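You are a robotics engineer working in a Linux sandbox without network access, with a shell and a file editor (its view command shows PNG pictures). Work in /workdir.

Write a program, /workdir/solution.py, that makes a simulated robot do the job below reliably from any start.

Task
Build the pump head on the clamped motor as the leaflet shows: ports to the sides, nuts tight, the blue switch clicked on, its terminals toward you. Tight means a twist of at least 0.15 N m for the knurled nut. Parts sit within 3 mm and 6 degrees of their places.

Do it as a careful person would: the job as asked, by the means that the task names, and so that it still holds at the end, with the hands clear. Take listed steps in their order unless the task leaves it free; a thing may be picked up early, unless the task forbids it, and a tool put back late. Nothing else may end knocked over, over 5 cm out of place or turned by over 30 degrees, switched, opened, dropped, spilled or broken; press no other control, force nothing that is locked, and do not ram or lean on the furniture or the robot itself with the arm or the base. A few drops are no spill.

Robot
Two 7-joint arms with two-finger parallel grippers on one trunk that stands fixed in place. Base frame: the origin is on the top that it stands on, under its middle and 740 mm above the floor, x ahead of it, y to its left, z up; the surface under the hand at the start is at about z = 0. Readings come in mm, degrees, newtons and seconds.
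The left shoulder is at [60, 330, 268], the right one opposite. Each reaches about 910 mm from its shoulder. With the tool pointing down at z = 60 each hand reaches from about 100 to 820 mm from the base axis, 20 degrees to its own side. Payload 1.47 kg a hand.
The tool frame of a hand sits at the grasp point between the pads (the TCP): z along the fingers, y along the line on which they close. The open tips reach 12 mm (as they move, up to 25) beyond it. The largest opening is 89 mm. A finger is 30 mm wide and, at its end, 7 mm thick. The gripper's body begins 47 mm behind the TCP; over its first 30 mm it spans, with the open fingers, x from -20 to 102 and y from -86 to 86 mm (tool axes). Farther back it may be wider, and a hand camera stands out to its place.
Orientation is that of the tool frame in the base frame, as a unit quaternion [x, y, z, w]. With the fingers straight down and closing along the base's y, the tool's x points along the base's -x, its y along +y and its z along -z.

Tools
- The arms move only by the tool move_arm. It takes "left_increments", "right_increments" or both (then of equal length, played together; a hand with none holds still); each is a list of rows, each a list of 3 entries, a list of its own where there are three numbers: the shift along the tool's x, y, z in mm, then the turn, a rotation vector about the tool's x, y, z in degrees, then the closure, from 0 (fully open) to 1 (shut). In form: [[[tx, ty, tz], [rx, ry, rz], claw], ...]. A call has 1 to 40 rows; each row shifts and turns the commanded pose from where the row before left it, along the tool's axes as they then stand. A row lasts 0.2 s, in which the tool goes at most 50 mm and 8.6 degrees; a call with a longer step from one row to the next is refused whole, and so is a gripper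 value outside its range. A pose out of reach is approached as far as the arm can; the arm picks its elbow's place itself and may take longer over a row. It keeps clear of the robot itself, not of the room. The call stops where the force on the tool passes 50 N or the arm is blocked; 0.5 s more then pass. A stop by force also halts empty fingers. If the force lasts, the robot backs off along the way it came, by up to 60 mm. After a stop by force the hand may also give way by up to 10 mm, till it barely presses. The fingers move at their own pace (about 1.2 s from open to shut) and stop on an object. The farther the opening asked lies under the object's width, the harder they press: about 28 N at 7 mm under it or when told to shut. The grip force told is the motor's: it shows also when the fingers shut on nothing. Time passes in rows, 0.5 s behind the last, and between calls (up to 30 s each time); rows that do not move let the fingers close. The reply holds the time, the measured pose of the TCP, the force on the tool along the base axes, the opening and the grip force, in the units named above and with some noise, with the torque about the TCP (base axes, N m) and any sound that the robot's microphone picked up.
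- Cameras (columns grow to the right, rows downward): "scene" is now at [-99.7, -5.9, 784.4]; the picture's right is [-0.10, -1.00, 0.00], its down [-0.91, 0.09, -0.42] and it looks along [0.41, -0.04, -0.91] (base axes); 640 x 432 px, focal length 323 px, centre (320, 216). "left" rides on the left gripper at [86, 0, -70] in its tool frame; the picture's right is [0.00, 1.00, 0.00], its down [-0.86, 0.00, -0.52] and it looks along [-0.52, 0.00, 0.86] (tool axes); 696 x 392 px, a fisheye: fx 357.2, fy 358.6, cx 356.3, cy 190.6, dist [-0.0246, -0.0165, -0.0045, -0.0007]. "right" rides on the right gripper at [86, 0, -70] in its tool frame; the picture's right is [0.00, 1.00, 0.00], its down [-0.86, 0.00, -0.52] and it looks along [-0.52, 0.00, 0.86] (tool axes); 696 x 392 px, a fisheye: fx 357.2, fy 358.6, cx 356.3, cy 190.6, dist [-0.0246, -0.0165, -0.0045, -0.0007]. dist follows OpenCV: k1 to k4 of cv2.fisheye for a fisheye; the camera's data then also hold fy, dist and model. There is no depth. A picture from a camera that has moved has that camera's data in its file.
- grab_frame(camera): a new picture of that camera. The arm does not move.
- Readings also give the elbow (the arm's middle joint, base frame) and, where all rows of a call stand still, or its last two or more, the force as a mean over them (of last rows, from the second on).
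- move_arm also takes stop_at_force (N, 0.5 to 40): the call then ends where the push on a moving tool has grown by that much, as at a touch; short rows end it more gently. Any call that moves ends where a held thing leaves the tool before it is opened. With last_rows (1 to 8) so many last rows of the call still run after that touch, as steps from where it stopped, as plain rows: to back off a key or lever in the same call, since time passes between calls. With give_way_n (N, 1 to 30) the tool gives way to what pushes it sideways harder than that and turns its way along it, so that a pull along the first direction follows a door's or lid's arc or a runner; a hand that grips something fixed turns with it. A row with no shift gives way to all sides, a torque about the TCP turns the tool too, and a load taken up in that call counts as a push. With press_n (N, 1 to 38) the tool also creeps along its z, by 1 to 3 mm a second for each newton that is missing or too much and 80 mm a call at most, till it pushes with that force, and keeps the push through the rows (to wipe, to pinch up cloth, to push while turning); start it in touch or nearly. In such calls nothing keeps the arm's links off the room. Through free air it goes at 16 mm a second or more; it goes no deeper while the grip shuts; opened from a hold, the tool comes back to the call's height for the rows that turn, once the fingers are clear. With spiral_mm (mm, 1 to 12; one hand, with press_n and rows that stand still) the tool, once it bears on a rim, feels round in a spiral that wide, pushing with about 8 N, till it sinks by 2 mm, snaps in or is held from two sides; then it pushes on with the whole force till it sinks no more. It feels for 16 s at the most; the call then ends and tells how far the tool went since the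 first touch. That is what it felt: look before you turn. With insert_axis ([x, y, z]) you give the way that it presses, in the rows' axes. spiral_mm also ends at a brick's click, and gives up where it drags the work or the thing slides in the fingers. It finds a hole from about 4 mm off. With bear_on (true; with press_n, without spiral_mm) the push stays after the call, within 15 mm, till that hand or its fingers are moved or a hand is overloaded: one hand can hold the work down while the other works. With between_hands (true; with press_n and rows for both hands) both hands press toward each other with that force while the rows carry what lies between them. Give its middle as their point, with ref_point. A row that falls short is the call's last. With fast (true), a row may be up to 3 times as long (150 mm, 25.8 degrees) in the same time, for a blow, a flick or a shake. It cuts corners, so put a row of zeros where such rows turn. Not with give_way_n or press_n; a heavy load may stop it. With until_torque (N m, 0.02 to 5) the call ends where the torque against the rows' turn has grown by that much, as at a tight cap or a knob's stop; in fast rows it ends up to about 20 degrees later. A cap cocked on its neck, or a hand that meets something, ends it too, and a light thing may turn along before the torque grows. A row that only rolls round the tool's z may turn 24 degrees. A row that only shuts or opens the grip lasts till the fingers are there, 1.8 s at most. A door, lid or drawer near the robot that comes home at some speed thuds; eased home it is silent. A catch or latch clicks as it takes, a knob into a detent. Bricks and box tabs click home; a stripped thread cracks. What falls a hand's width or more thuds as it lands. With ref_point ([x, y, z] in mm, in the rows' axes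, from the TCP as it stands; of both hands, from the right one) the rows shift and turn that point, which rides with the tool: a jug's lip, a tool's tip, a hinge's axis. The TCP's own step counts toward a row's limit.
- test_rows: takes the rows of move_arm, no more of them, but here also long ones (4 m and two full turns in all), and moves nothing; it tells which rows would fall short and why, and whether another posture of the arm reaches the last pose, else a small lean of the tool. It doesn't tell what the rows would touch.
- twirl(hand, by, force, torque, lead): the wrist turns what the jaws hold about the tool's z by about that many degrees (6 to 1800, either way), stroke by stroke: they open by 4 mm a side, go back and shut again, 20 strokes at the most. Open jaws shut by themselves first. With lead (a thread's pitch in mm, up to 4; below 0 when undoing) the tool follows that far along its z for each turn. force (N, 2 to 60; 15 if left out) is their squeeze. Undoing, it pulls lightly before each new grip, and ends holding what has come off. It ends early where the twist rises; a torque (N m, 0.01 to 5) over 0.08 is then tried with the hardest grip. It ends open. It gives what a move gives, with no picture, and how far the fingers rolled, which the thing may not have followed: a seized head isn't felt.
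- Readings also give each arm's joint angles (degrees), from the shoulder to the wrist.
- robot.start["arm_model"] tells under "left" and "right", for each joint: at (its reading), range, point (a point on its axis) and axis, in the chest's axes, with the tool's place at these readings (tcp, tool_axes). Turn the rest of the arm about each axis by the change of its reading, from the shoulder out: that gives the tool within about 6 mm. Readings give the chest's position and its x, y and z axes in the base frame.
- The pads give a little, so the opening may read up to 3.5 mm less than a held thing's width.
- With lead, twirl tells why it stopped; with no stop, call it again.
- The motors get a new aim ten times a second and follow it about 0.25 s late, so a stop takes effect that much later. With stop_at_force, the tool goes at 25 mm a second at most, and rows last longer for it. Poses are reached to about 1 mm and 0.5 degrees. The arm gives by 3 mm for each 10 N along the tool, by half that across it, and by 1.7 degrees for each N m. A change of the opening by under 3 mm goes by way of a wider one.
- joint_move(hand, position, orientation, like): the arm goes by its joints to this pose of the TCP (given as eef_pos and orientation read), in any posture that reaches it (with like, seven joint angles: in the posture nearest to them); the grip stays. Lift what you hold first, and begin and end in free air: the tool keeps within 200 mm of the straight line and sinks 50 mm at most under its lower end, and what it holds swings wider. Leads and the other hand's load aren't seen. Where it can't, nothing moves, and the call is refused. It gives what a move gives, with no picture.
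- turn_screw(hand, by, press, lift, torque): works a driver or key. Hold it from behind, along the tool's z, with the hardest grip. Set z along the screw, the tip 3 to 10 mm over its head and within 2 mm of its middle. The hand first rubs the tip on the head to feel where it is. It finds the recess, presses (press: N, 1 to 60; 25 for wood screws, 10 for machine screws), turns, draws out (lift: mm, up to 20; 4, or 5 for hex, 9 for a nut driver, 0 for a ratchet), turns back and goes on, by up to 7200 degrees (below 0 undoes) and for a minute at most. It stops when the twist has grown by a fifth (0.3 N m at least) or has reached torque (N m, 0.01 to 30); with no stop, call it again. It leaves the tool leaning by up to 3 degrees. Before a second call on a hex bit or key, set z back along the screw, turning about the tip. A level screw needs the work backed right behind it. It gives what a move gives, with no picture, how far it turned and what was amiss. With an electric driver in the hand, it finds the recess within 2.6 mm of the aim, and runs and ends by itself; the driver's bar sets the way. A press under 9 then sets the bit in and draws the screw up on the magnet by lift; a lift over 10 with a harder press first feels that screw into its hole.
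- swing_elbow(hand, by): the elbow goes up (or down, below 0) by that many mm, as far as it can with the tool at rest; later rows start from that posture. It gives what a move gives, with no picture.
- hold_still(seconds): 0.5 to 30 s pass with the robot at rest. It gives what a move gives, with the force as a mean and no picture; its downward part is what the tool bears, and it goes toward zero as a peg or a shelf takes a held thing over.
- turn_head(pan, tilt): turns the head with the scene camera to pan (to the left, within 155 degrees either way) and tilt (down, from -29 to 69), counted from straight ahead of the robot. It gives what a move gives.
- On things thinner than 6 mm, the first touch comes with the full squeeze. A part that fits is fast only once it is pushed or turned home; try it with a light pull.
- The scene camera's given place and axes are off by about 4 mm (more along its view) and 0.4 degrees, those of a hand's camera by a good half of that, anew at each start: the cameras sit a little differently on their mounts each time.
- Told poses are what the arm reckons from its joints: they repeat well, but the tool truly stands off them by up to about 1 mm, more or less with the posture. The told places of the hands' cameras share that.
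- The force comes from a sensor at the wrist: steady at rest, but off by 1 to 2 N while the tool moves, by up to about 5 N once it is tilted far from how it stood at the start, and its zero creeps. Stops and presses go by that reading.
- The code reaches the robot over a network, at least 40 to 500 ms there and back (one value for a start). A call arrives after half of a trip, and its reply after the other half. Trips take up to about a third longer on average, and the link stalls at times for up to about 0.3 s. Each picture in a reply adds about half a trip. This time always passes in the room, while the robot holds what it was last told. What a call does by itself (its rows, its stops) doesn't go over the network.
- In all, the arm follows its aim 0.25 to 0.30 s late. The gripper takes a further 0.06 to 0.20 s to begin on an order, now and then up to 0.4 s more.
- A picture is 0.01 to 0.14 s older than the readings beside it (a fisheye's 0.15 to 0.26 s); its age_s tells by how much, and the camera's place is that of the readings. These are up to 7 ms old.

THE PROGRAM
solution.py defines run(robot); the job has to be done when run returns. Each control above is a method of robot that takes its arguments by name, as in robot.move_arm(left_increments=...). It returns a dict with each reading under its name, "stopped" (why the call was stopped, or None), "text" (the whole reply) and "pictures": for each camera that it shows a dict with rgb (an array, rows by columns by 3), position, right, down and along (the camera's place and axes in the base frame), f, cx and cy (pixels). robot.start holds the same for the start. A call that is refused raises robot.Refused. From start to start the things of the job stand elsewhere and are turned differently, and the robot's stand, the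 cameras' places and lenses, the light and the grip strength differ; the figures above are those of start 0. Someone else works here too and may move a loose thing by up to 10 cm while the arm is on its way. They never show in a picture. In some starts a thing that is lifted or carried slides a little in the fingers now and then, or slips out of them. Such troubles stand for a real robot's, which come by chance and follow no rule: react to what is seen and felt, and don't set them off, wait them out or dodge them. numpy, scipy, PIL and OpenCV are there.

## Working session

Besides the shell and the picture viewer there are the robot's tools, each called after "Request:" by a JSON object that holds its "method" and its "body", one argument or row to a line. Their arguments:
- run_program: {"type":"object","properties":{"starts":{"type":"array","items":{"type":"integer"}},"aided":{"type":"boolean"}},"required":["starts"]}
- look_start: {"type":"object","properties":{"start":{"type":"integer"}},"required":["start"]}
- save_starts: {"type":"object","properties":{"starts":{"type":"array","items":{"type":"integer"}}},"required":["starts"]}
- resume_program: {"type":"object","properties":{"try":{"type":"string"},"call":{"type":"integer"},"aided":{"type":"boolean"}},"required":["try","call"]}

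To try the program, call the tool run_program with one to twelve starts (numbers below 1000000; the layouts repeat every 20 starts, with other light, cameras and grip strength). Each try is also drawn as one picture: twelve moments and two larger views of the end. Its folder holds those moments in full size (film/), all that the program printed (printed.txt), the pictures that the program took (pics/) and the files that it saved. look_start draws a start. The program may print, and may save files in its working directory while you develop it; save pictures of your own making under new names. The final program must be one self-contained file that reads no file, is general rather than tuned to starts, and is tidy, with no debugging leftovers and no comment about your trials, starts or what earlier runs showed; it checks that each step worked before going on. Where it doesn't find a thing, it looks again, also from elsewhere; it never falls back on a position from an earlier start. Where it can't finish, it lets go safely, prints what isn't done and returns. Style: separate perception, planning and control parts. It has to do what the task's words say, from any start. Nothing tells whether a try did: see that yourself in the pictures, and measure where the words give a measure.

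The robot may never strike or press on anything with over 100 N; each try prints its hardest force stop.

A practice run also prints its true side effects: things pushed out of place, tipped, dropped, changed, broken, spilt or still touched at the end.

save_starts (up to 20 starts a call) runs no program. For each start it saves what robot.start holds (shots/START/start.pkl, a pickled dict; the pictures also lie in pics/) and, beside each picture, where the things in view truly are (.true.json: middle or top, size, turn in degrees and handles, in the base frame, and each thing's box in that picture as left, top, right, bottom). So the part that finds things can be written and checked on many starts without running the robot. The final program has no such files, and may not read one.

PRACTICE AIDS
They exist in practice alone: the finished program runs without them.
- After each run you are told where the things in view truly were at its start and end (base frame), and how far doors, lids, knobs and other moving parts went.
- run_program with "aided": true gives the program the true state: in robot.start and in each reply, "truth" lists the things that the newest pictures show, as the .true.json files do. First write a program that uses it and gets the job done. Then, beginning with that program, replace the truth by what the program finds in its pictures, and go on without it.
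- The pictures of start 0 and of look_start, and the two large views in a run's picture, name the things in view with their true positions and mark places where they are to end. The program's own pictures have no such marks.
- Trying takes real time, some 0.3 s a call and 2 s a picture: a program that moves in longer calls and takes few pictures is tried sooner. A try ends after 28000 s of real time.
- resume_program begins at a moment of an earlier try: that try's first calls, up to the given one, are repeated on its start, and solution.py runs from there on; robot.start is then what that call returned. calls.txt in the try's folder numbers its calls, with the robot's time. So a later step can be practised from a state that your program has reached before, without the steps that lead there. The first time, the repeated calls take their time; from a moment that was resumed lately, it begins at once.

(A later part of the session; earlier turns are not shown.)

```bash
cd /workdir; cat src/g_control.py src/f_planning.py
```

```text
# ======================================================================================================
# Control
# ======================================================================================================

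class Mishap(Exception):
    """A step has gone wrong and may be tried again."""


def increments(start, path, closure, stride, sweep_angle):
    """The rows that lead from the start through the poses, none longer than the stride and the angle."""
    rows = []
    for here, there in zip([start, *path], path):
        step = inv(here) @ there
        way, angles = origin(step), rotation_vector(step)
        count = int(max(norm(way) / stride, norm(angles) / sweep_angle)) + 1
        rows += [[transform(turn(*-angles * k / count), way / count).tolist(), (angles / count).tolist(), closure]
                 for k in range(count)]
    return rows


class Arm:
    """One arm with its hand and camera. aim: the pose last commanded."""

    def __init__(self, robot, side):
        self.robot, self.side, self.mount = robot, side, Mount()
        self.reading, self.parked = robot.start, False
        self.aim, self.closure = self.pose, 0.0

    @property
    def pose(self):
        angles = Rotation.from_quat(self.reading[f"{self.side}_orientation"]).as_rotvec(degrees=True)
        return shift(*self.reading[f"{self.side}_eef_pos"]) @ turn(*angles)

    @property
    def gap(self):
        return round(self.reading[f"{self.side}_finger_gap"])

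    @property
    def holds(self):
        return self.closure == 1 and self.gap > 4

    def _play(self, path, stride=45, **options):
        """Moves through the poses; gives why the arm stopped early, if it did."""
        rows = increments(self.aim, path, self.closure, stride, 8.4)
        self.parked = False
        for first in range(0, len(rows), 40):
            self.reading = self.robot.move_arm(**{f"{self.side}_increments": rows[first:first + 40]}, **options)
            if self.reading["stopped"] or "out of reach" in self.reading["text"]:
                self.aim = self.pose
                return self.reading["stopped"] or "a pose was out of reach"
        self.aim = path[-1]
        return None

    def move(self, *path, stride=45):
        if stop := self._play(path, stride):
            raise Mishap(stop)

    def can_follow(self, path):
        marks = [*path[:-1:len(path) // 24 + 1], path[-1]]
        rows = increments(self.aim, marks, self.closure, 1000, 180)
        try:
            return "every row is in reach" in self.robot.test_rows(**{f"{self.side}_increments": rows})["text"]
        except self.robot.Refused:
            return False

    def settle(self, pose):
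        """Moves to a pose close by, and makes up for what the joints leave over."""
        self.move(pose, pose, stride=15)
        if norm(origin(self.pose) - origin(pose)) > 0.5 or angle_between(self.pose, pose) > 0.4:
            self.move(*[pose @ inv(self.pose) @ self.aim] * 2)

    def feel(self, way, force=5):
        """Goes slowly by this vector, or till the push has grown by the force. Gives how far it fell short."""
        start, direction, before = self.aim, normalised(np.array(way, float)), self.pose
        stop = self._play([shift(*way) @ start], stride=max(3, norm(way) / 39), stop_at_force=force)
        if not stop:
            return 0.0
        if "as much as was asked" not in stop:
            raise Mishap(stop)
        gone = (origin(self.pose) - origin(before)) @ direction
        self.aim = shift(*gone * direction) @ start
        return max(norm(way) - gone, 0.01)

    def feel_round(self, force, width):
        """Presses what is held on a rim and circles till it sinks in."""
        self._play([self.aim] * 10, press_n=force, spiral_mm=width)
        self.aim = self.pose
        if not self.holds:
            raise Mishap("the part left the fingers")

    def open(self, gap):
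        self.closure = float(np.clip(1 - gap / WIDEST, 0, 1))
        self.move(self.aim)

    def shut(self):
        self.open(0)

    def wait(self, seconds):
        self.reading = self.robot.hold_still(seconds=seconds)

    def twirl(self, angle, torque, lead):
        """Screws what is between the fingers on by the angle, and ends open. Gives whether the torque was reached."""
        self.reading = self.robot.twirl(hand=self.side, by=float(angle), force=15, torque=torque, lead=lead)
        self.aim, self.closure = self.pose, 1 - self.gap / WIDEST
        return "torque asked for" in (self.reading["stopped"] or "")

    def look(self):
        self.move(self.aim)
        view = View(self.robot.grab_frame(camera=self.side)["pictures"][self.side], self.mount)
        view.blinds.append(Thing(finger_shape(self.gap), view.tool))
        return view

    def rise(self):
        """Goes straight up over all things, as far as the arm can."""
        self._play([shift(z=max(0, 340 - self.aim[2, 3])) @ self.aim], stride=20)

    def park(self):
        """Goes by the joints to the resting pose, which also sets the elbow and the wrist straight."""
        pose = park_pose(self.side)
        self.reading = self.robot.joint_move(
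            hand=self.side, position=origin(pose).tolist(), like=[-PARK_BEARING, -30, 0, 125, 0, 85, 0],
            orientation=Rotation.from_matrix(pose[:3, :3]).as_quat().tolist())
        self.aim, self.parked = self.pose, True


# ======================================================================================================
# Planning
# ======================================================================================================

DOWN = turn(x=180)
OUTWARD = {"left": 1, "right": -1}
PARK_BEARING = 20
TWIST_LIMIT = 158
TWIRL_TWIST = 110
STAND_OFF = 65
ROUTE_MARGIN = 20


def hand_pose(point, heading, lean=0.0):
    """A tool pose. heading: the way that its camera side faces; lean: how far the fingers point up toward that side."""
    return shift(*point) @ turn(z=heading) @ turn(y=-lean) @ DOWN


def to_polar(side, tool):
    """A tool pose as its arm takes it: radius, bearing, height, twist of the wrist and the two angles of its lean."""
    offset, upward = origin(tool) - ARM_BASES[side], tool @ DOWN
    swing = normalised(np.array([upward[2, 1], -upward[2, 0]])) * tilt(upward)
    heading = bearing((upward @ turn(*-swing))[:, 0])
    return np.array([norm(offset[:2]), bearing(offset), offset[2], wrap(heading - bearing(offset)), *swing])


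def from_polar(side, radius, direction, height, twist=0.0, *swing):
    return shift(*ARM_BASES[side]) @ turn(z=direction) @ shift(radius, 0, height) @ turn(z=twist) @ turn(*swing) @ DOWN


def park_pose(side):
    return from_polar(side, 290, PARK_BEARING * OUTWARD[side], 320)


def other_arm(side):
    """The room that the other arm takes up while it is parked."""
    other = "right" if side == "left" else "left"
    return Thing(PARKED_ARM, shift(*ARM_BASES[other]) @ turn(z=PARK_BEARING * OUTWARD[other]))


def obstacles(bench, side, but=None):
    return [*bench.things(but), other_arm(side)]


def clearance(spheres, things, enough):
    """The least distance between the spheres and the things, told only up to what is enough."""
    for thing in things:
        near = spheres[norm(spheres[:, :3] - thing.middle, axis=1) - spheres[:, 3] < thing.shape.radius + enough]
        enough = (thing.distance(near[:, :3]) - near[:, 3]).min(initial=enough) if len(near) else enough
    return enough


def lowest(spheres):
    return (spheres[:, 2] - spheres[:, 3]).min()


def reach_cost(side, tool):
    """How awkward a pose is for the arm; infinite where it can't take it."""
    _, direction, _, twist, *_ = to_polar(side, tool)
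    radius = norm((transform(tool, [0, 0, -HAND_LENGTH]) - ARM_BASES[side])[:2])
    if abs(twist) > TWIST_LIMIT or abs(direction) > 150 or not 183 < radius < 700:
        return np.inf
    return (max(0, abs(twist) - 110) + max(0, 240 - radius) + max(0, radius - 400) / 4) / 10


def stance_cost(side, tool, gaps, things):
    """How awkward it is to come to this pose along the fingers or from above, and to move them between the gaps there."""
    cost, room = reach_cost(side, tool), 12
    if cost == np.inf or clearance(arm_spheres(side, shift(z=150) @ tool, max(gaps)), [other_arm(side)], 25) < 25:
        return np.inf
    backs = (0, STAND_OFF / 2, STAND_OFF)
    for pose, gap in chain(((tool @ shift(z=-back), max(gaps)) for back in backs),
                           ((shift(z=back) @ tool, min(gaps)) for back in backs)):
        room = clearance(arm_spheres(side, pose, gap), things, room)
        if room < 1:
            return np.inf
    return cost + 40 / room


def route(side, start, goal, gaps, things, held=None):
    """Tool poses that lead up, in an arc round the arm's base over all things, and down; None without room.

    gaps: the fingers' opening at the start, and from the first pose on.
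    """
    def straightened(polar):
        return np.array([np.clip(polar[0], 220, 600), *polar[1:4], 0, 0])

    def lack(polar):
        spheres = np.vstack([arm_spheres(side, from_polar(side, *polar), gap, held) for gap in set(gaps)])
        return ROUTE_MARGIN - clearance(spheres, things, min(ROUTE_MARGIN, lowest(spheres) - 25))

    first, last = to_polar(side, start), to_polar(side, goal)
    swings_round = abs(first - last)[[1, 3]].max() > 55
    corners = [first, straightened(first), straightened(last), last] if swings_round else [first, last]
    polars, lengths = [first.copy()], [0.0]
    for here, there in zip(corners, corners[1:]):
        radial, round_, _, twist, *swing = there - here
        length = np.hypot(radial, np.radians(round_) * max(here[0], there[0]))
        angle = abs(round_ + twist) + norm(swing)
        count = int(max(length / 20, angle / 4.1)) + 1
        polars += list(np.linspace(here, there, count + 1)[1:])
        lengths += [max(length, angle) / count] * count
    polars, travelled = np.array(polars), np.cumsum(lengths)
    polars[1:-1, 2] = min(first[2], last[2])
    for polar in polars:
        while (missing := lack(polar)) > 0:
            polar[2] += max(missing, 8)
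            if polar[2] > 400:
                return None
    polars[:, 2] = (polars[:, 2] - 1.5 * abs(travelled - travelled[:, None])).max(1)
    arc = [from_polar(side, *polar) for polar in (*polars[:-1:2], polars[-1])]
    if any(clearance(arm_spheres(side, shift(z=up) @ goal, gaps[1]), things, 1) < 0
           for up in np.arange(0, polars[-1, 2] - last[2], 15)):
        return None
    return [arc[0], *arc, arc[-1], goal]


def overview(side, direction, radius, lean):
    """The tool pose that has the camera high over the table, at this bearing (outward) and radius from the arm's base."""
    return from_polar(side, radius, direction * OUTWARD[side], 380, 0, 0, -lean) @ shift(*-origin(CAMERA_IN_TOOL))


def close_up(side, point, twist, lean, distance):
    """The tool pose that has the camera look straight at the point from this distance."""
    target = transform(CAMERA_IN_TOOL, [0, 0, distance])
    return hand_pose(point, bearing(point - ARM_BASES[side]) + twist, lean) @ shift(*-target)


def survey_poses(side):
    near, far = (310, -3), (400, 25)
    return [overview(side, *station)
            for station in ((35, *near), (-15, *near), (-65, *near), (-55, *far), (-10, *far), (35, *far))]


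def motor_poses(side, bench):
    top = transform(bench.stack.pose, [0, 0, 104])
    return [close_up(side, top, twist, lean, 215)
            for twist, lean in ((-140, 0), (-100, 25), (-50, 0), (0, 25), (50, 0), (100, 25), (140, 0))]


def search_poses(bench, place):
    """Pairs of side and tool pose from which the whole table is seen, those that look nearest to the place first."""
    def miss(station):
        camera = station[1] @ CAMERA_IN_TOOL
        return norm(origin(camera) - camera[:3, 2] * camera[2, 3] / camera[2, 2] - place)

    stations = []
    for side in ARM_BASES:
        farther = [overview(side, *station) for station in (
            (85, 310, -3), (80, 400, 25), (-75, 290, 20), (40, 540, 40), (5, 560, 40), (-25, 560, 40))]
        round_motor = [close_up(side, origin(bench.stack.pose) + [0, 0, 40], twist, -5, 300) for twist in (-120, 0, 120)]
        stations += [(side, pose) for pose in survey_poses(side) + farther + round_motor]
    side = min(ARM_BASES, key=lambda side: norm(place - ARM_BASES[side]))
    return [(side, close_up(side, place, twist, 0, 270)) for twist in (-110, 0, 110)] + sorted(stations, key=miss)


@dataclass
class Plan:
    """How a part is taken and where it is let go, as tool poses. It is built in, or only set down another way."""
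    side: str
    thing: Thing
    width: float
    pick: np.ndarray
    put: np.ndarray
    builds_in: bool

    @property
    def held(self):
        """The part in the tool's frame."""
        return self.thing.moved(inv(self.pick))

    def following(self, thing):
        """The same plan for the part as it now lies."""
        return replace(self, thing=thing, pick=thing.turned_like(self.thing).pose @ inv(self.held.pose))

    def resembles(self, other):
        return self.side == other.side and all(
            norm(origin(one) - origin(two)) < 30 and angle_between(one, two) < 25
            for one, two in ((self.pick, other.pick), (self.put, other.put)))


def pick_gaps(width):
    return width, min(width + 14, WIDEST)


def put_gaps(width):
    return width, width + 6


def mountings(bench, thing, seat, but):
    """The plans that take an upright part straight to its seat, the best first."""
    part, plans = thing.shape, []
    goal = shift(z=part.loose_at) @ bench.stack.pose @ seat
    for side, pinch, aside, flip in product(ARM_BASES, part.pinches, part.asides, (0, 180) if part.period else (0,)):
        things = obstacles(bench, side, but)
        height = part.tip + tip_reach(pinch.width) - pinch.pose[2, 3]
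        grips = [symmetry @ pinch.pose @ shift(aside, 0, height) @ turn(z=flip) @ DOWN for symmetry in part.symmetries]
        picks, puts = ([(cost, to_polar(side, pose @ grip)[3], pose @ grip) for grip in grips
                        if (cost := stance_cost(side, pose @ grip, gaps(pinch.width), things)) < np.inf]
                       for pose, gaps in ((thing.pose, pick_gaps), (goal, put_gaps)))
        if picks and not fits_between_fingers(side, picks[0][2], pinch.width, thing):
            continue
        for (pick_cost, pick_twist, pick), (put_cost, put_twist, put) in product(picks, puts):
            cost = pick_cost + put_cost + abs(aside) / 2 + abs(pick_twist - put_twist) / 60
            cost += abs(put_twist - TWIRL_TWIST) / 5 if part is NUT else 0
            plans.append((cost, Plan(side, thing, pinch.width, pick, put, builds_in=True)))
    return [plan for _, plan in sorted(plans, key=lambda pair: pair[0])]


def fits_between_fingers(side, tool, width, thing):
    return clearance(arm_spheres(side, tool, width + 3), [thing], 1) > 0


def steps_from_upright(thing):
    """How much turning a part still needs, in degrees; more where it can't be taken by a pinch that would right it."""
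    level = any(abs((thing.pose @ symmetry @ pinch.pose)[2, 1]) < 0.6
                for symmetry, pinch in product(thing.shape.symmetries, thing.shape.pinches))
    return tilt(thing.pose) + (0 if level else 60)


def leaning_grips(thing):
    """Rows of (cost, width, pick pose, change of lean) by which a part can be taken and tipped, the best first."""
    part, rows = thing.shape, []
    places = grid(span(16, 4), np.arange(-4, 17, 1))
    for pinch, symmetry, flip in product(part.pinches + part.handles, part.symmetries if part.period else [shift()], (90, -90)):
        frame = thing.pose @ symmetry @ pinch.pose
        if abs(frame[2, 1]) > 0.2:
            continue
        heading = bearing(frame[:, 1]) + flip
        top = (turn(z=-heading) @ thing.pose)[:3, 2]
        patch = transform(frame, grid(span(pinch.patch[0], 2), [0], span(pinch.patch[1], 1)))
        righting = round(bearing(top[[2, 0]])) if abs(top[1]) < 0.3 else 0
        for change, lean in product({righting, 0, 90, -90, 110, -110}, range(-35, 66, 5)):
            if not -50 <= lean + change <= 65:
                continue
            pick, put = (hand_pose(origin(frame), heading, angle) for angle in (lean, lean + change))
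            tipped = thing.moved(put @ inv(pick))
            if change and steps_from_upright(tipped) > steps_from_upright(thing) - 10:
                continue
            offsets = np.column_stack([places[:, 0], 0 * places[:, 0], places[:, 1] - tip_reach(pinch.width)])
            on_pad = transform(inv(pick), patch) - offsets[:, None]
            cover = ((abs(on_pad[..., 0]) < 14) & (on_pad[..., 2] < tip_reach(pinch.width) - 1)).mean(1)
            hand = hand_spheres(pinch.width)
            pick_room, put_room = ((transform(pose, hand[:, :3])[:, 2] - hand[:, 3]).min() + offsets @ pose[2, :3] - lying.foot[2]
                                   for pose, lying in ((pick, thing), (put, tipped)))
            fall = np.maximum(0, 2 - put_room)
            costs = (steps_from_upright(tipped) + 40 * (1 - cover) + 3 * fall + abs(places[:, 0]) / 4 - np.minimum(pick_room, 4)
                     + (abs(lean) + abs(lean + change)) / 10 + 10 * any(pinch is handle for handle in part.handles))
            costs[(pick_room < 1.5) | (cover < 0.3) | (fall > 9)] = np.inf
            for aside in np.unique(places[:, 0]):
                best = np.where(places[:, 0] == aside, costs, np.inf)
                if best.min() < np.inf:
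                    rows.append((best.min(), pinch.width, pick @ shift(*offsets[best.argmin()]), change))
    return sorted(rows, key=lambda row: row[0])


def free_spots(bench, side, thing):
    """Places on the table that are easy to reach and have room round them, the best first."""
    spots = np.array([origin(from_polar(side, radius, direction * OUTWARD[side], 0))
                      for radius, direction in product(range(280, 481, 50), range(-50, 51, 10))])
    to_edge = (bench.TABLE_REACH - abs(transform(inv(bench.stack.pose), spots) - bench.TABLE_MIDDLE)[:, :2]).min(1)
    low, high = (np.min([other.distance(spots + [0, 0, height]) for other in bench.things(but=thing)], axis=0)
                 for height in (10, 150))
    worth = 3 * np.minimum(low, 110) + 2 * np.minimum(high, 160) + np.minimum(to_edge, 200) - norm(spots - thing.foot, axis=1) / 2
    return [spots[i] for i in np.argsort(-worth) if low[i] > thing.shape.radius + 25 and to_edge[i] > 90]


def setting_down(side, held, width, spot, twist, lean):
    """The tool pose that has the held part over the spot, as low as the part and the fingers allow."""
    tool = hand_pose(spot, bearing(spot - ARM_BASES[side]) + twist, lean)
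    tool = shift(*(spot - held.moved(tool).foot)) @ tool
    return shift(z=max(0, 2 - lowest(arm_spheres(side, tool, width)))) @ tool


def ways_to_take(bench, thing):
    """Rows of (side, width, pick pose, change of lean) for which there is room; those with little of it come last."""
    sides = sorted(ARM_BASES, key=lambda side: norm(thing.middle - ARM_BASES[side]))
    cramped = []
    for (_, width, pick, change), side in product(leaning_grips(thing), sides):
        cost = stance_cost(side, pick, pick_gaps(width), obstacles(bench, side, thing))
        if cost < np.inf and fits_between_fingers(side, pick, width, thing):
            if cost < 14:
                yield side, width, pick, change
            else:
                cramped.append((cost, side, width, pick, change))
    yield from (row[1:] for row in sorted(cramped, key=lambda row: row[0]))


def regrasps(bench, thing, seat):
    """The plans that set a part down on the table, nearer to upright or where it is easier to take; the best first."""
    spots = {side: free_spots(bench, side, thing) for side in ARM_BASES}
    for side, width, pick, change in islice(ways_to_take(bench, thing), 60):
        things, held = obstacles(bench, side, thing), thing.moved(inv(pick))
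        *_, pick_twist, _, swing = to_polar(side, pick)
        puts = (setting_down(side, held, width, spot, twist, change - swing)
                for spot in spots[side] for twist in np.copysign(80, [pick_twist, -pick_twist]))
        for put in islice((put for put in puts if stance_cost(side, put, pick_gaps(width), things) < 12), 4):
            if not held.moved(put).upright or mountings(bench, held.moved(put), seat, but=thing):
                yield Plan(side, thing, width, pick, put, builds_in=False)
                break


def plans_for(bench, things, seat):
    """All plans that bring one of these like parts on toward the seat, the best first."""
    for thing in things:
        if thing.upright:
            yield from mountings(bench, thing, seat, but=thing)
    for thing in things:
        yield from regrasps(bench, thing, seat)
```

```bash
cd /workdir; cat src/c_perception.py src/d_finding.py
```

```text
# ======================================================================================================
# Perception
# ======================================================================================================

WOOD_HUE = np.array([0.23, -0.39])
PLAINEST_FIRST = (DIAPHRAGM, SWITCH, VALVE, PLATE, COVER, HOUSING, CAM, NUT)
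FARTHEST_SIGHT = 800
FLAT = np.array([5, 5, 0, 0, 0, 10])
FREE = np.array([5, 5, 1, 2, 2, 10])
SEAT_PLAY = np.array([0.7, 0.7, 3, 2, 2, 1])
STACK_PLAY = np.array([2, 2, 1, 0, 0, 1])
MOUNT_PLAY = np.array([2.5, 2.5, 2.5, 0.3, 0.3, 0.3])


def sample(image, pixels):
    """The image's values at an array of (column, row); zero outside."""
    where = pixels.reshape(-1, pixels.shape[-2], 2).astype(np.float32)
    return cv2.remap(image, where, None, cv2.INTER_LINEAR).reshape(*pixels.shape[:-1], *image.shape[2:])


class Mount:
    """How a camera truly sits, as against its told pose."""

    def __init__(self):
        self.error = np.eye(4)


class View:
    """One picture with its camera. blinds: things that ride along and hide some of it."""

    def __init__(self, picture, mount, blinds=()):
        self.rgb, self.mount, self.blinds = picture["rgb"], mount, list(blinds)
        self.told = shift(*picture["position"])
        axes = np.column_stack([picture["right"], picture["down"], picture["along"]])
        self.told[:3, :3] = Rotation.from_matrix(axes).as_matrix()
        self.focal = np.array([picture["f"], picture.get("fy", picture["f"])])
        self.centre = np.array([picture["cx"], picture["cy"]])
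        self.fisheye = picture.get("dist")

    @property
    def pose(self):
        return self.told @ self.mount.error

    @property
    def tool(self):
        """The pose of the hand that bears the camera."""
        return self.told @ inv(CAMERA_IN_TOOL)

    @property
    def eye(self):
        return origin(self.pose)

    def project(self, points):
        local = (points - self.eye) @ self.pose[:3, :3]
        if self.fisheye is None:
            return local[..., :2] / np.maximum(local[..., 2:], 1) * self.focal + self.centre
        aside = norm(local[..., :2], axis=-1) + 1e-9
        angle = np.minimum(np.arctan2(aside, local[..., 2]), 1.3)
        bent = angle * np.polyval([*self.fisheye[::-1], 1], angle ** 2)
        return local[..., :2] * (bent / aside)[..., None] * self.focal + self.centre

    def gains(self, points):
        """For each of the base's axes, how far the points' pixels move for a millimetre along it."""
        return self.project(points + 0.5 * np.eye(3)[:, None]) - self.project(points - 0.5 * np.eye(3)[:, None])

    def frames(self, points):
        pixels = self.project(points)
        inside = ((pixels > 3) & (pixels < np.array(self.rgb.shape[1::-1]) - 4)).all(-1)
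        return inside & (norm(pixels - self.centre, axis=-1) < 345)

    def shows(self, points, things):
        """Which of the points are in the picture and not hidden by the things."""
        seen, eye = self.frames(points), self.eye
        ways = normalised(points - eye)
        for thing in [*things, *self.blinds]:
            offset = thing.middle - eye
            near = seen & (offset @ offset - (ways @ offset) ** 2 < thing.shape.radius ** 2)
            if near.any():
                seen[near] = thing.first_hit(eye, points[near]) == AIR
        return seen

    @cached_property
    def smooth(self):
        return cv2.GaussianBlur(self.rgb.astype(np.float32), (0, 0), 0.7)

    @cached_property
    def slopes(self):
        return [cv2.Scharr(self.smooth, cv2.CV_32F, *order, scale=1 / 32) for order in ((1, 0), (0, 1))]

    @cached_property
    def grain(self):
        """The slope that noise and the wood's figure make."""
        return float(np.median(np.sqrt(sum((slope ** 2).sum(-1) for slope in self.slopes)))) + 0.2

    @cached_property
    def edge_field(self):
        """Per pixel the doubled direction of the slope, of length 1 on a clear edge and 0 on plain ground."""
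        x, y = self.slopes
        xx, yy, xy = (x * x).sum(-1), (y * y).sum(-1), (x * y).sum(-1)
        return np.dstack([xx - yy, 2 * xy]) / (xx + yy + (3.5 * self.grain) ** 2)[..., None]

    @cached_property
    def tones(self):
        """Per pixel the logarithms of red over green, blue over green and brightness, with the table as the gauge."""
        red, green, blue = np.log(self.smooth + 6).transpose(2, 0, 1)
        tones = np.dstack([red - green, blue - green, np.log(self.smooth.max(-1) + 6)])
        warmth = red - blue
        low, high = np.percentile(warmth, [65, 92])
        wood = np.median(tones[(warmth >= low) & (warmth <= high)], axis=0)
        return (tones - wood + [*WOOD_HUE, 0]).astype(np.float32)


def outline(view, thing, others=()):
    """The thing's edge points that the view shows, with the edges' normals in the picture."""
    points, tangents, outward, side = thing.shape.edges
    sight = normalised(transform(inv(thing.pose), view.eye) - points)
    facing = (sight * outward).sum(1)
    keep = np.where(side, abs(facing) < 0.07 * norm(np.cross(sight, tangents), axis=1), facing > -0.7)
    keep[keep] = view.shows(transform(thing.pose, points[keep] + 0.3 * outward[keep]), [thing, *others])
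    points, ahead = (transform(thing.pose, points[keep] + d * tangents[keep]) for d in (0, 0.1))
    along = normalised(view.project(ahead) - view.project(points))
    return points, along[:, ::-1] * [1, -1]


def nearest_edges(view, pixels, normals, reach):
    """For each pixel the offset along its normal to the nearest clear edge, and how clear that is (0 to 1)."""
    steps = span(reach + 0.5, 0.5)
    lines = pixels[:, None] + steps[:, None] * normals[:, None]
    x, y = (sample(slope, lines) for slope in view.slopes)
    nx, ny = normals.T[..., None, None]
    athwart, along = norm(x * nx + y * ny, axis=-1), norm(x * ny - y * nx, axis=-1)
    before, here, after = athwart[:, :-2], athwart[:, 1:-1], athwart[:, 2:]
    clear = here ** 2 / (here ** 2 + (2.5 * view.grain) ** 2)
    clear *= (here > before) & (here >= after) & (here > 1.5 * along[:, 1:-1])
    best = np.arange(len(pixels)), (clear * np.exp(-(steps[1:-1] / reach) ** 2)).argmax(1)
    offsets = steps[1:-1][best[1]]
    for _ in range(2):
        beside = pixels[:, None] + (offsets[:, None] + [-1, 0, 1])[..., None] * normals[:, None]
        x, y = (sample(slope, beside) for slope in view.slopes)
        a, b, c = norm(x * nx + y * ny, axis=-1).T
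        offsets = offsets + np.clip((c - a) / np.maximum(2 * (2 * b - a - c), 1e-6), -0.4, 0.4)
    return offsets, clear[best]


def edge_equations(view, thing, others, reach):
    """Weighted linear equations in a small move of the thing and in one of the camera on its mount."""
    points, normals = outline(view, thing, others)
    if not len(points):
        return np.zeros((0, 12)), np.zeros(0)
    pixels = view.project(points)
    offsets, clear = nearest_edges(view, pixels, normals, reach)
    gain = (view.gains(points) * normals).sum(-1).T
    axes = view.pose[:3, :3]
    rows = np.hstack([gain, np.radians(np.cross(points - thing.middle, gain)),
                      -gain @ axes, -np.radians(np.cross(points - view.eye, gain)) @ axes])
    weights = clear / np.sqrt(1 + (3 * offsets / reach) ** 2)
    return rows * weights[:, None], offsets * weights


def refine(views, thing, others=(), play=FLAT, reaches=(3, 2, 2, 1.5), calibrate=False):
    """The thing moved onto the edges in the views. play: how far it may be off along and about each axis.

    With calibrate, the mount that the views share is corrected as well.
    """
    play = np.r_[play, MOUNT_PLAY * calibrate]
    total = np.zeros(12)
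    for reach in reaches:
        rows, offsets = map(np.concatenate, zip(*(edge_equations(view, thing, others, reach) for view in views)))
        rows = rows * play
        step = np.linalg.solve(rows.T @ rows + np.eye(12), rows.T @ offsets - total)
        total += step
        step = step * play
        thing = thing.moved(about(thing.middle, shift(*step[:3]) @ turn(*step[3:6])))
        views[0].mount.error = views[0].mount.error @ shift(*step[6:9]) @ turn(*step[9:])
    return thing


def edge_support(views, thing, others=()):
    """The share of the thing's edge points in sight that the pictures bear out, and their number."""
    found, count = 0.0, 6
    for view in views:
        points, normals = outline(view, thing, others)
        if len(points):
            offsets, clear = nearest_edges(view, view.project(points), normals, 2)
            found += (clear * np.exp(-(offsets / 1.3) ** 2)).sum()
            count += len(points)
    return found / count, count


def sweep(views, thing, others, reach, step, turns):
    """Slides and turns the thing about on its level; gives it where most of its edges meet edges in the views."""
    slides = grid(span(reach, step), span(reach, step), [0])
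    best = -np.inf, thing
    for angle in turns:
        turned = thing.moved(about(thing.middle, turn(z=angle)))
        score, count = np.zeros(len(slides)), 6
        for view in views:
            points, normals = outline(view, turned, others)
            if len(points):
                x, y = normals.T
                field = sample(view.edge_field, view.project(points) + np.tensordot(slides, view.gains(points), 1))
                score += field[..., 0] @ (x * x - y * y) + field[..., 1] @ (2 * x * y)
                count += len(points)
        if score.max() / count > best[0]:
            best = score.max() / count, turned.moved(shift(*slides[score.argmax()]))
    return best[1]


def likeness(tones, colour):
    """How well the tones agree with the colour, from 0 to 1."""
    red, blue, light = np.moveaxis(tones, -1, 0)
    if colour in (RED, MAROON):
        return ramp(red, 0.42, 0.6)
    if colour == GREEN:
        return ramp(red, 0.1, -0.1) * ramp(red + blue, -0.22, -0.4)
    if colour == BLUE:
        return ramp(blue - red, 0.15, 0.35) * ramp(blue, 0, 0.15)
    if colour == BRASS:
        return np.maximum(ramp(blue, -0.42, -0.52), ramp(light, 0.15, 0.35) * ramp(blue, -0.25, -0.35)) * ramp(
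            abs(red - 0.28), 0.25, 0.15)
    grey = ramp(blue, -0.34, -0.24) * ramp(blue, 0.2, 0.1) * ramp(red, 0.24, 0.16)
    if colour == PALE:
        return ramp(blue, -0.5, -0.35) * ramp(blue, 0.1, 0) * ramp(red, 0.19, 0.13) * ramp(light, -0.5, -0.1)
    if colour == BLACK:
        return np.maximum(grey * ramp(light, 0, -0.5), ramp(light, -0.7, -1.1))
    return grey


def colour_support(views, thing, others):
    """How well the thing's colours are borne out, and by how much one of them stands out from its surroundings."""
    radius, expected, tones = thing.shape.radius, [], []
    for view in views:
        ahead = normalised(thing.middle - view.eye)
        sideways = normalised(np.cross(ahead, view.pose[:3, 1]))
        offsets = grid(*[span(1.4 * radius, radius / 11)] * 2)
        points = thing.middle + offsets[norm(offsets, axis=1) < 1.45 * radius] @ [sideways, np.cross(ahead, sideways)]
        points = points[view.shows(points - radius * normalised(points - view.eye), others)]
        if len(points):
            expected.append(thing.first_hit(view.eye, points + radius * normalised(points - view.eye)))
            tones.append(sample(view.tones, view.project(points)))
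    if not expected or not np.concatenate(expected).any():
        return 0.0, 0.0
    expected, tones = np.concatenate(expected), np.concatenate(tones)
    colours, counts = np.unique(expected[expected != AIR], return_counts=True)
    inside = np.array([likeness(tones[expected == colour], colour).mean() for colour in colours])
    outside = np.array([likeness(tones[expected == AIR], colour).sum() for colour in colours])
    contrast = inside - outside / max(1, (expected == AIR).sum())
    return np.average(inside, weights=counts ** 0.5), contrast[counts > 0.15 * counts.sum()].max()


@dataclass(eq=False)
class Sighting:
    thing: Thing
    edges: float
    edge_count: int
    colours: float
    contrast: float

    @property
    def score(self):
        return self.edges + 0.2 * (self.colours + self.contrast)

    @property
    def borne_out(self):
        """Good enough for a part that is expected in just this place."""
        return self.edges > 0.3 and self.edges + self.colours > 0.78

    @property
    def likely(self):
        """Good enough for a part that is searched for. One on its side is easily feigned by any straight edge."""
        flat = abs(self.thing.pose[2, 2]) > 0.95
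        return self.edges > 0.3 and self.colours > 0.2 and self.contrast > (0.22 if flat else 0.6) and self.score > 0.56

    @property
    def sure(self):
        return self.likely and self.score > 0.77


def judge(views, thing, others):
    return Sighting(thing, *edge_support(views, thing, others), *colour_support(views, thing, others))


def best_views(views, point, radius, others, count):
    """The views that show the most of the surroundings of a point, and from nearest."""
    points = point + grid(*[span(0.7 * radius, radius)] * 2, [0])
    worth = [view.shows(points, others).mean() ** 2 / norm(view.eye - point) * (norm(view.eye - point) < FARTHEST_SIGHT)
             for view in views]
    return [views[i] for i in np.argsort(worth)[::-1][:count] if worth[i] > 0.4 * max(worth)]


def resting(shape, rest, place):
    """The shape with its middle over the place and its lowest point at the place's height."""
    thing = Thing(shape, rest)
    return thing.moved(shift(*(place - [*thing.middle[:2], thing.hull[:, 2].min()])))


def likeliest(sightings):
    """Of rival sightings of one part the one that explains the most. Upright is the usual way, which counts a little."""
    most = max((sighting.edge_count for sighting in sightings), default=1)
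    return max(sightings, default=None,
               key=lambda s: (s.edges - 0.25) * s.edge_count / most + s.score - s.edges + 0.03 * s.thing.upright)


def identify(views, part, place, others, thorough):
    """The likeliest way in which the part lies at about this place, or None. Not thorough, a good one will do."""
    views = best_views(views, place + part.middle, part.radius, others, 2)
    sightings = []
    for rest in part.rests if views else []:
        pixel = norm(views[0].eye - place) / views[0].focal[0]
        period = part.period if abs(rest[2, 2]) > 0.99 else 360
        turns = np.arange(0, period, np.clip(250 / part.radius, 6, 15)) if period else [0]
        thing = sweep(views, resting(part, rest, place), others, 5 + part.radius / 3, max(1, 1.5 * pixel), turns)
        sighting = judge(views, refine(views, thing, others), others)
        hull = sighting.thing.hull
        if (sighting.likely and views[0].shows(hull, others).mean() > 0.5
                and all(other.distance(hull).min() > -4 for other in others)):
            sightings.append(sighting)
            if sighting.sure and not thorough:
                break
    return likeliest(sightings)


def follow(view, thing, others):
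    """A sighting of a part that is close before the camera, and within some millimetres of where it is thought."""
    turns = span(12, 100 / thing.shape.radius) if thing.shape.period else [0]
    starts = thing, sweep([view], thing, others, 8, 0.7, turns)
    sightings = [judge([view], refine([view], start, others, FREE, reaches=(4, 3, 2, 2, 1.5)), others) for start in starts]
    return max(sightings, key=lambda sighting: sighting.score)


class ColourMap:
    """What the views show on a level patch of the room, to suggest where a part may lie."""
    CELL = 3.0

    def __init__(self, views, centre, reach, others):
        xs, ys = (np.arange(-half, half, self.CELL) for half in reach)
        self.size, self.places = (len(xs), len(ys)), centre + grid(xs, ys, [0])
        points = self.places + [0, 0, 12]
        self.layers = []
        for view in views:
            sight = points - view.eye
            shown = view.shows(points - 11 * sight / sight[:, 2:], others)
            cells = np.flatnonzero(cv2.erode(shown.reshape(self.size).astype(np.uint8), np.ones((3, 3))))
            tones = sample(view.tones, view.project(points).reshape(*self.size, 2)).reshape(-1, 3)
            self.layers.append((cells, tones[cells], (view.focal[0] / norm(sight[cells], axis=1)) ** 4))

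    def suggest(self, shape, colours, count):
        """The places where these colours are most like the shape from above, however it is turned."""
        found, weight = np.zeros(len(self.places)), np.full(len(self.places), 1e-3)
        for cells, tones, sharpness in self.layers:
            found[cells] += sharpness * np.max([likeness(tones, colour) for colour in colours], axis=0)
            weight[cells] += sharpness
        found = (found / weight).reshape(self.size).astype(np.float32)
        radii = np.arange(0, norm(shape.hull[:, :2], axis=1).max() + 12, 1.0)
        steps = self.CELL * span(radii[-1] // self.CELL, 1)
        distances = np.hypot(steps, steps[:, None])
        inner = cv2.GaussianBlur(np.interp(distances, radii, shape.cover(radii)), (0, 0), 0.8)
        outer = (distances < radii[-1]) * (1 - inner / inner.max()) ** 4
        match = cv2.filter2D(found, -1, inner / inner.sum() - outer / outer.sum())
        peaks = np.flatnonzero((match == cv2.dilate(match, np.ones((len(steps) // 2,) * 2))) & (match > 0.1))
        return self.places[peaks[np.argsort(-match.flat[peaks])[:count]]]


def spot(views, wanted, centre, reach, others):
    """Sightings of the wanted parts (part: number) that lie on the level of the centre, within reach of it."""
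    colour_map = ColourMap(views, centre, reach, others)
    sightings = []
    for part in filter(wanted.get, PLAINEST_FIRST):
        for place in colour_map.suggest(part, part.tints, sum(wanted.values()) + 5):
            known = [sighting.thing for sighting in sightings if sighting.sure]
            if sum(thing.shape is part for thing in known) == wanted[part]:
                break
            if all(thing.distance(place + [0, 0, 10]) > 4 for thing in known):
                sightings += filter(None, [identify(views, part, place, others, thorough=False)])
    return sightings


def sort_out(sightings, wanted):
    """The things of the best sightings: none in another's place, and no more of a part than wanted."""
    kept = []
    for sighting in sorted(sightings, key=lambda s: -s.score - s.thing.shape.radius / 200):
        thing = sighting.thing
        apart = all(min(thing.distance(other.middle), other.distance(thing.middle)) > 4 for other in kept)
        if apart and sum(other.shape is thing.shape for other in kept) < wanted[thing.shape]:
            kept.append(thing)
    return kept


def find_fixture(views, shape, places, reach, others):
    """A large thing that stands on the table near one of the places, about square to the robot; or None."""
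    best, least = None, 0.25
    for place in places:
        near = best_views(views, place + shape.middle / 2, shape.radius, others, 4)
        if near:
            thing = sweep(near, Thing(shape, shift(*place)), others, reach, 4, span(18, 500 / shape.radius))
            thing = refine(near, thing, others, reaches=(6, 4, 3, 2))
            support, _ = edge_support(near, thing, others)
            if support > least:
                best, least = thing, support
    return best


def find_motor(views):
    places = ColourMap(views, np.array([330.0, 0, 0]), (330, 480), ROBOT_STAND).suggest(MOTOR, [STEEL], 4)
    return find_fixture(views, MOTOR, places, 56, ROBOT_STAND)


def find_furnishings(views, motor):
    """The leaflet, the cartons and the wall, which are not to be touched. They stand somewhere beyond the motor."""
    others = [motor, *ROBOT_STAND]
    found = [find_fixture(views, LEAFLET, [transform(motor.pose, [210, 0, 0])], 160, others)]
    for shape, side in zip(CARTONS, (1, -1)):
        found.append(find_fixture(views, shape, [transform(motor.pose, [390, 480 * side, 0])], 80, others))
    return [*filter(None, found), Thing(BACK_WALL, motor.pose)]
```

```bash
cd /workdir; cat src/e_bench.py; cat tools/dev.py tools/ed.py tools/lg.sh
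```

```text
class Bench:
    """What is known of the table: the motor with what is built on it, the furnishings and the loose parts."""
    TABLE_MIDDLE, TABLE_REACH = np.array([70.0, 0, 0]), (405, 640)

    def __init__(self, motor, furnishings):
        self.stack, self.furnishings = motor, [*furnishings, *ROBOT_STAND]
        self.built, self.loose = [], []

    def things(self, but=None):
        return [thing for thing in (self.stack, *self.furnishings, *self.loose) if thing is not but]

    def lying_about(self, part):
        return [thing for thing in self.loose if thing.shape is part]

    def missing(self):
        """How many of each part are in no known place."""
        return {part: len(part.seats) - sum(thing.shape is part for thing in self.built + self.loose)
                for part in LEAFLET_ORDER}

    @property
    def next_step(self):
        """The part to be built in next, and its seat in the motor's frame."""
        return STEPS[len(self.built)]

    def height_on_seat(self, thing):
        """How far a part stands straight over the next seat; infinite if it is somewhere else."""
        part, seat = self.next_step
        offset = inv(self.stack.pose @ seat) @ thing.pose
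        return offset[2, 3] if thing.shape is part and norm(offset[:2, 3]) < 3 and tilt(offset) < 6 else np.inf

    def build_in(self, thing):
        self.loose.remove(thing)
        self.built.append(Thing(*self.next_step))
        large_first = sorted(self.built, key=lambda thing: -thing.shape.radius)
        blocks = [block.placed(thing.pose) for thing in large_first for block in thing.shape.blocks]
        self.stack = Thing(Shape(blocks + MOTOR.blocks, MOTOR.step), self.stack.pose)

    def levels(self):
        """The middle and reach of each level on which a part can lie: the table, the motor's foot and its top."""
        column = grid([25], [0], np.arange(0.5, STUD_TOP))
        deck = column[self.stack.shape.colour_at(column) != AIR][-1, 2] + 0.5
        middles = transform(self.stack.pose, [self.TABLE_MIDDLE, (0, 0, 8), (0, 0, deck)])
        return zip(middles, (self.TABLE_REACH, (50, 65), (36, 36)))

    def search(self, views):
        """Looks in the views for the parts whose place isn't known."""
        if views and (thing := self.look_on_seat(views[-1])):
            self.loose.append(thing)
        wanted = self.missing()
        if views and any(wanted.values()):
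            sightings = [s for level in self.levels() for s in spot(views, wanted, *level, self.things())]
            self.loose += sort_out(sightings, wanted)

    def check(self, view, thing, thorough):
        """Looks whether a loose part is still there; gives it as it lies now, or forgets it and gives None."""
        self.loose.remove(thing)
        seen = self.look_on_seat(view)
        if not (seen and seen.shape is thing.shape and norm(seen.middle - thing.middle) < 20):
            sighting = identify([view], thing.shape, thing.foot, self.things(), thorough)
            seen = sighting and sighting.thing
        self.loose += filter(None, [seen])
        return seen

    def check_around(self, view, thing):
        """Checks a part, and its neighbours too. Gives the part as it lies now, or None."""
        for other in list(self.loose):
            close = other is not thing and norm(other.middle - thing.middle) < other.shape.radius + thing.shape.radius + 40
            if close and view.shows(other.hull, self.things(but=other)).mean() > 0.9:
                self.check(view, other, thorough=False)
        thing = self.check(view, thing, thorough=True)
        self.search([view])
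        return thing

    def stack_in_view(self, view, others):
        """The stack as this view has it, so that the view's own errors cancel against it."""
        return refine([view], self.stack, others, STACK_PLAY, reaches=(4, 3, 2, 1.5))

    def look_on_seat(self, view):
        """A missing part that the view shows on the next seat, whether it is home or not; or None."""
        part, seat = self.next_step
        home = Thing(part, self.stack.pose @ seat)
        if (not self.missing()[part] or min(map(self.height_on_seat, self.loose), default=np.inf) < np.inf
                or norm(view.eye - home.middle) > 300 or view.shows(home.hull, []).mean() < 0.8):
            return None
        stack = self.stack_in_view(view, [home])
        starts = [Thing(part, shift(z=height) @ stack.pose @ seat) for height in np.linspace(0, part.entry, 4)]
        sightings = [judge([view], refine([view], start, [stack], SEAT_PLAY, reaches=(4, 3, 2, 2, 1.5)), [stack])
                     for start in starts]
        best = max(sightings, key=lambda sighting: sighting.edges)
        thing = best.thing.moved(self.stack.pose @ inv(stack.pose))
        return thing if best.borne_out and self.height_on_seat(thing) < np.inf else None
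import glob, pickle, time, sys, os
_src = ''.join(open(f).read() for f in sorted(glob.glob('/workdir/src/[a-z]_*.py')))
open('/workdir/tmp/_all.py', 'w').write(_src)
exec(compile(_src, '/workdir/tmp/_all.py', 'exec'))
np.set_printoptions(suppress=True, precision=2, linewidth=170)
NAMES = {'cam bearing': CAM, 'drive housing': HOUSING, 'pump diaphragm': DIAPHRAGM, 'valve plate': PLATE, 'check valve': VALVE, 'head cover': COVER, 'knurled nut': NUT, 'pressure switch': SWITCH}
OFF = {HOUSING: 7.75, DIAPHRAGM: 7.75, PLATE: 7.75, COVER: 7.75, SWITCH: -4.5}
def true_thing(t):
    p = NAMES[t['name']]
    return Thing(p, shift(t['centre'][0], t['centre'][1], t['foot_top_z'][0]) @ turn(z=t['yaw'] + 90) @ shift(-OFF.get(p, 0)))
def overlay(v, things, S=300, pad=12, others=(), text='', gamma=1.0, dots=True):
    things = things if isinstance(things, list) else [things]
    uv = v.project(things[0].hull); lo = uv.min(0) - pad; hi = uv.max(0) + pad; c = (lo + hi) / 2; k = S / (hi - lo).max()
    A = np.array([[k, 0, S / 2 - k * c[0]], [0, k, S / 2 - k * c[1]]]); im = cv2.warpAffine(np.ascontiguousarray(v.rgb[..., ::-1]), A, (S, S), flags=cv2.INTER_CUBIC)
    im = (255 * (im / 255.) ** gamma).astype(np.uint8)
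    for t in things if dots else []:
        for p in v.project(outline(v, t, others)[0]) @ A[:, :2].T + A[:, 2]: cv2.circle(im, (int(p[0] * 16), int(p[1] * 16)), 12, (255, 255, 0), -1, cv2.LINE_AA, 4)
    cv2.putText(im, text, (2, 13), 0, .45, (0, 255, 255))
    return im
def sheet(ims, cols, fn='/workdir/tmp/a.png'):
    ims = list(ims)
    while len(ims) % cols: ims.append(0 * ims[0])
    cv2.imwrite(fn, np.vstack([np.hstack(ims[i:i + cols]) for i in range(0, len(ims), cols)]))
def pose_str(T): return f'{np.round(origin(T), 2)} yaw {bearing(T[:3, 0]):.1f} tilt {tilt(T):.1f}'
def load(run): return pickle.load(open(glob.glob(f'/workdir/runs/{run}/closeups.pkl')[0], 'rb'))
def hand_view(p, r, mount=None):
    v = View(p, mount or Mount())
    if p.get('dist') is not None: v.blinds = [Thing(finger_shape(r[r['side'] + '_finger_gap']), v.told @ inv(CAMERA_IN_TOOL))]
    return v
import json, functools
PARTS = {p.name: p for p in LEAFLET_ORDER}
@functools.cache
def stack_shape(n):
    b = Bench(Thing(MOTOR, shift()), [])
    for _ in range(n): b.loose.append(None); b.build_in(None)
    return b.stack.shape
def ev_thing(t, built):
    n, pose = t
    return Thing(PARTS.get(n) or (stack_shape(built) if n == 'STACK' else CARTONS[int(n[-1])] if n.startswith('CARTON') else globals()[n]), pose)
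@functools.cache
def run_pics(run):
    calls = [int(l.split()[0]) for l in open(run + '/calls.txt') if 'grab_frame' in l]
    files = sorted((f[:-4] for f in glob.glob(run + '/pics/*.png') if '/000_' not in f), key=lambda f: int(f.split('/')[-1].split('_')[0]))
    return dict(zip(calls, files))
def run_view(run, n, side, err=np.eye(4), gap=None):
    f = run_pics(run)[n - 1]; p = json.load(open(f + '.json')); p['rgb'] = cv2.imread(f + '.png')[..., ::-1]
    m = Mount(); m.error = err; v = View(p, m); v.gap = gap
    if gap is not None: v.blinds.append(Thing(finger_shape(gap), v.tool))
    return v
class Ev:
    def __init__(s, run, e): s.run, s.e, s.kind, s.n, s.name, s.built = run, e, e['kind'], e['n'], e['thing'][0], e['built']; s.tag = run.split('/')[-1].replace('_start', ':') + f':{s.n}'
    def views(s): return [run_view(s.run, *v) for v in s.e['views']]
    @property
    def view(s): return s.views[-1]
    def thing(s): return ev_thing(s.e['thing'], s.built)
    def others(s): return [ev_thing(t, s.built) for t in s.e['others']]
    def result(s): return s.e['result'] and ev_thing(s.e['result'], s.built)
    def truth(s):
        T = [t for t in s.e['truth'] or [] if NAMES.get(t['name']) is s.thing.shape and norm(s.thing.middle - t['centre']) < 22]
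        return min(T, key=lambda t: norm(s.thing.middle - t['centre']), default=None)
    @property
    def stage(s):
        if s.kind != 'follow': return s.kind
        return 'grip' if s.thing.middle[2] < 60 else 'hover' if norm(s.thing.middle - origin(s.view.tool)) < 45 else 'seated'
def events(pattern, kind=None, name=None):
    return [E for r in sorted(glob.glob(f'/workdir/runs/{pattern}')) if os.path.exists(r + '/events.pkl') for e in pickle.load(open(r + '/events.pkl', 'rb'))
            for E in [Ev(r, e)] if (kind is None or E.kind in kind) and (name is None or name in E.name)]
def sub(f,a,b):
    f=P(f); s=open(f).read(); assert s.count(a)>=1,(f,a); open(f,'w').write(s.replace(a,b))
def between(f,a,b,new):
    f=P(f); s=open(f).read(); i=s.index(a); j=s.index(b,i) if b else len(s); open(f,'w').write(s[:i]+new+s[j:])
def P(f):
    import glob
    return glob.glob(f'/workdir/src/{f}_*.py')[0] if len(f)==1 else f
#!/bin/sh
# lg.sh run from to [all]
awk -v a=$2 -v b=$3 '$1>=a && $1<=b' /workdir/runs/$1*/log.txt | { if [ "$4" = all ]; then cat; else grep -v -E "      \. | settle "; fi; } | sed -E 's/  +/ /g; s/\[ /[/g; s/ \]/]/g; s/([0-9])\.([] ])/\1\2/g; s/the force on the tool changed by as much as was asked/TOUCH/; s/stopped in row/row/; s/ \((left|right) hand\)//; s/move_arm/mv/; s/ q \[[^]]*\]//' | cut -c1-${W:-175}
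```

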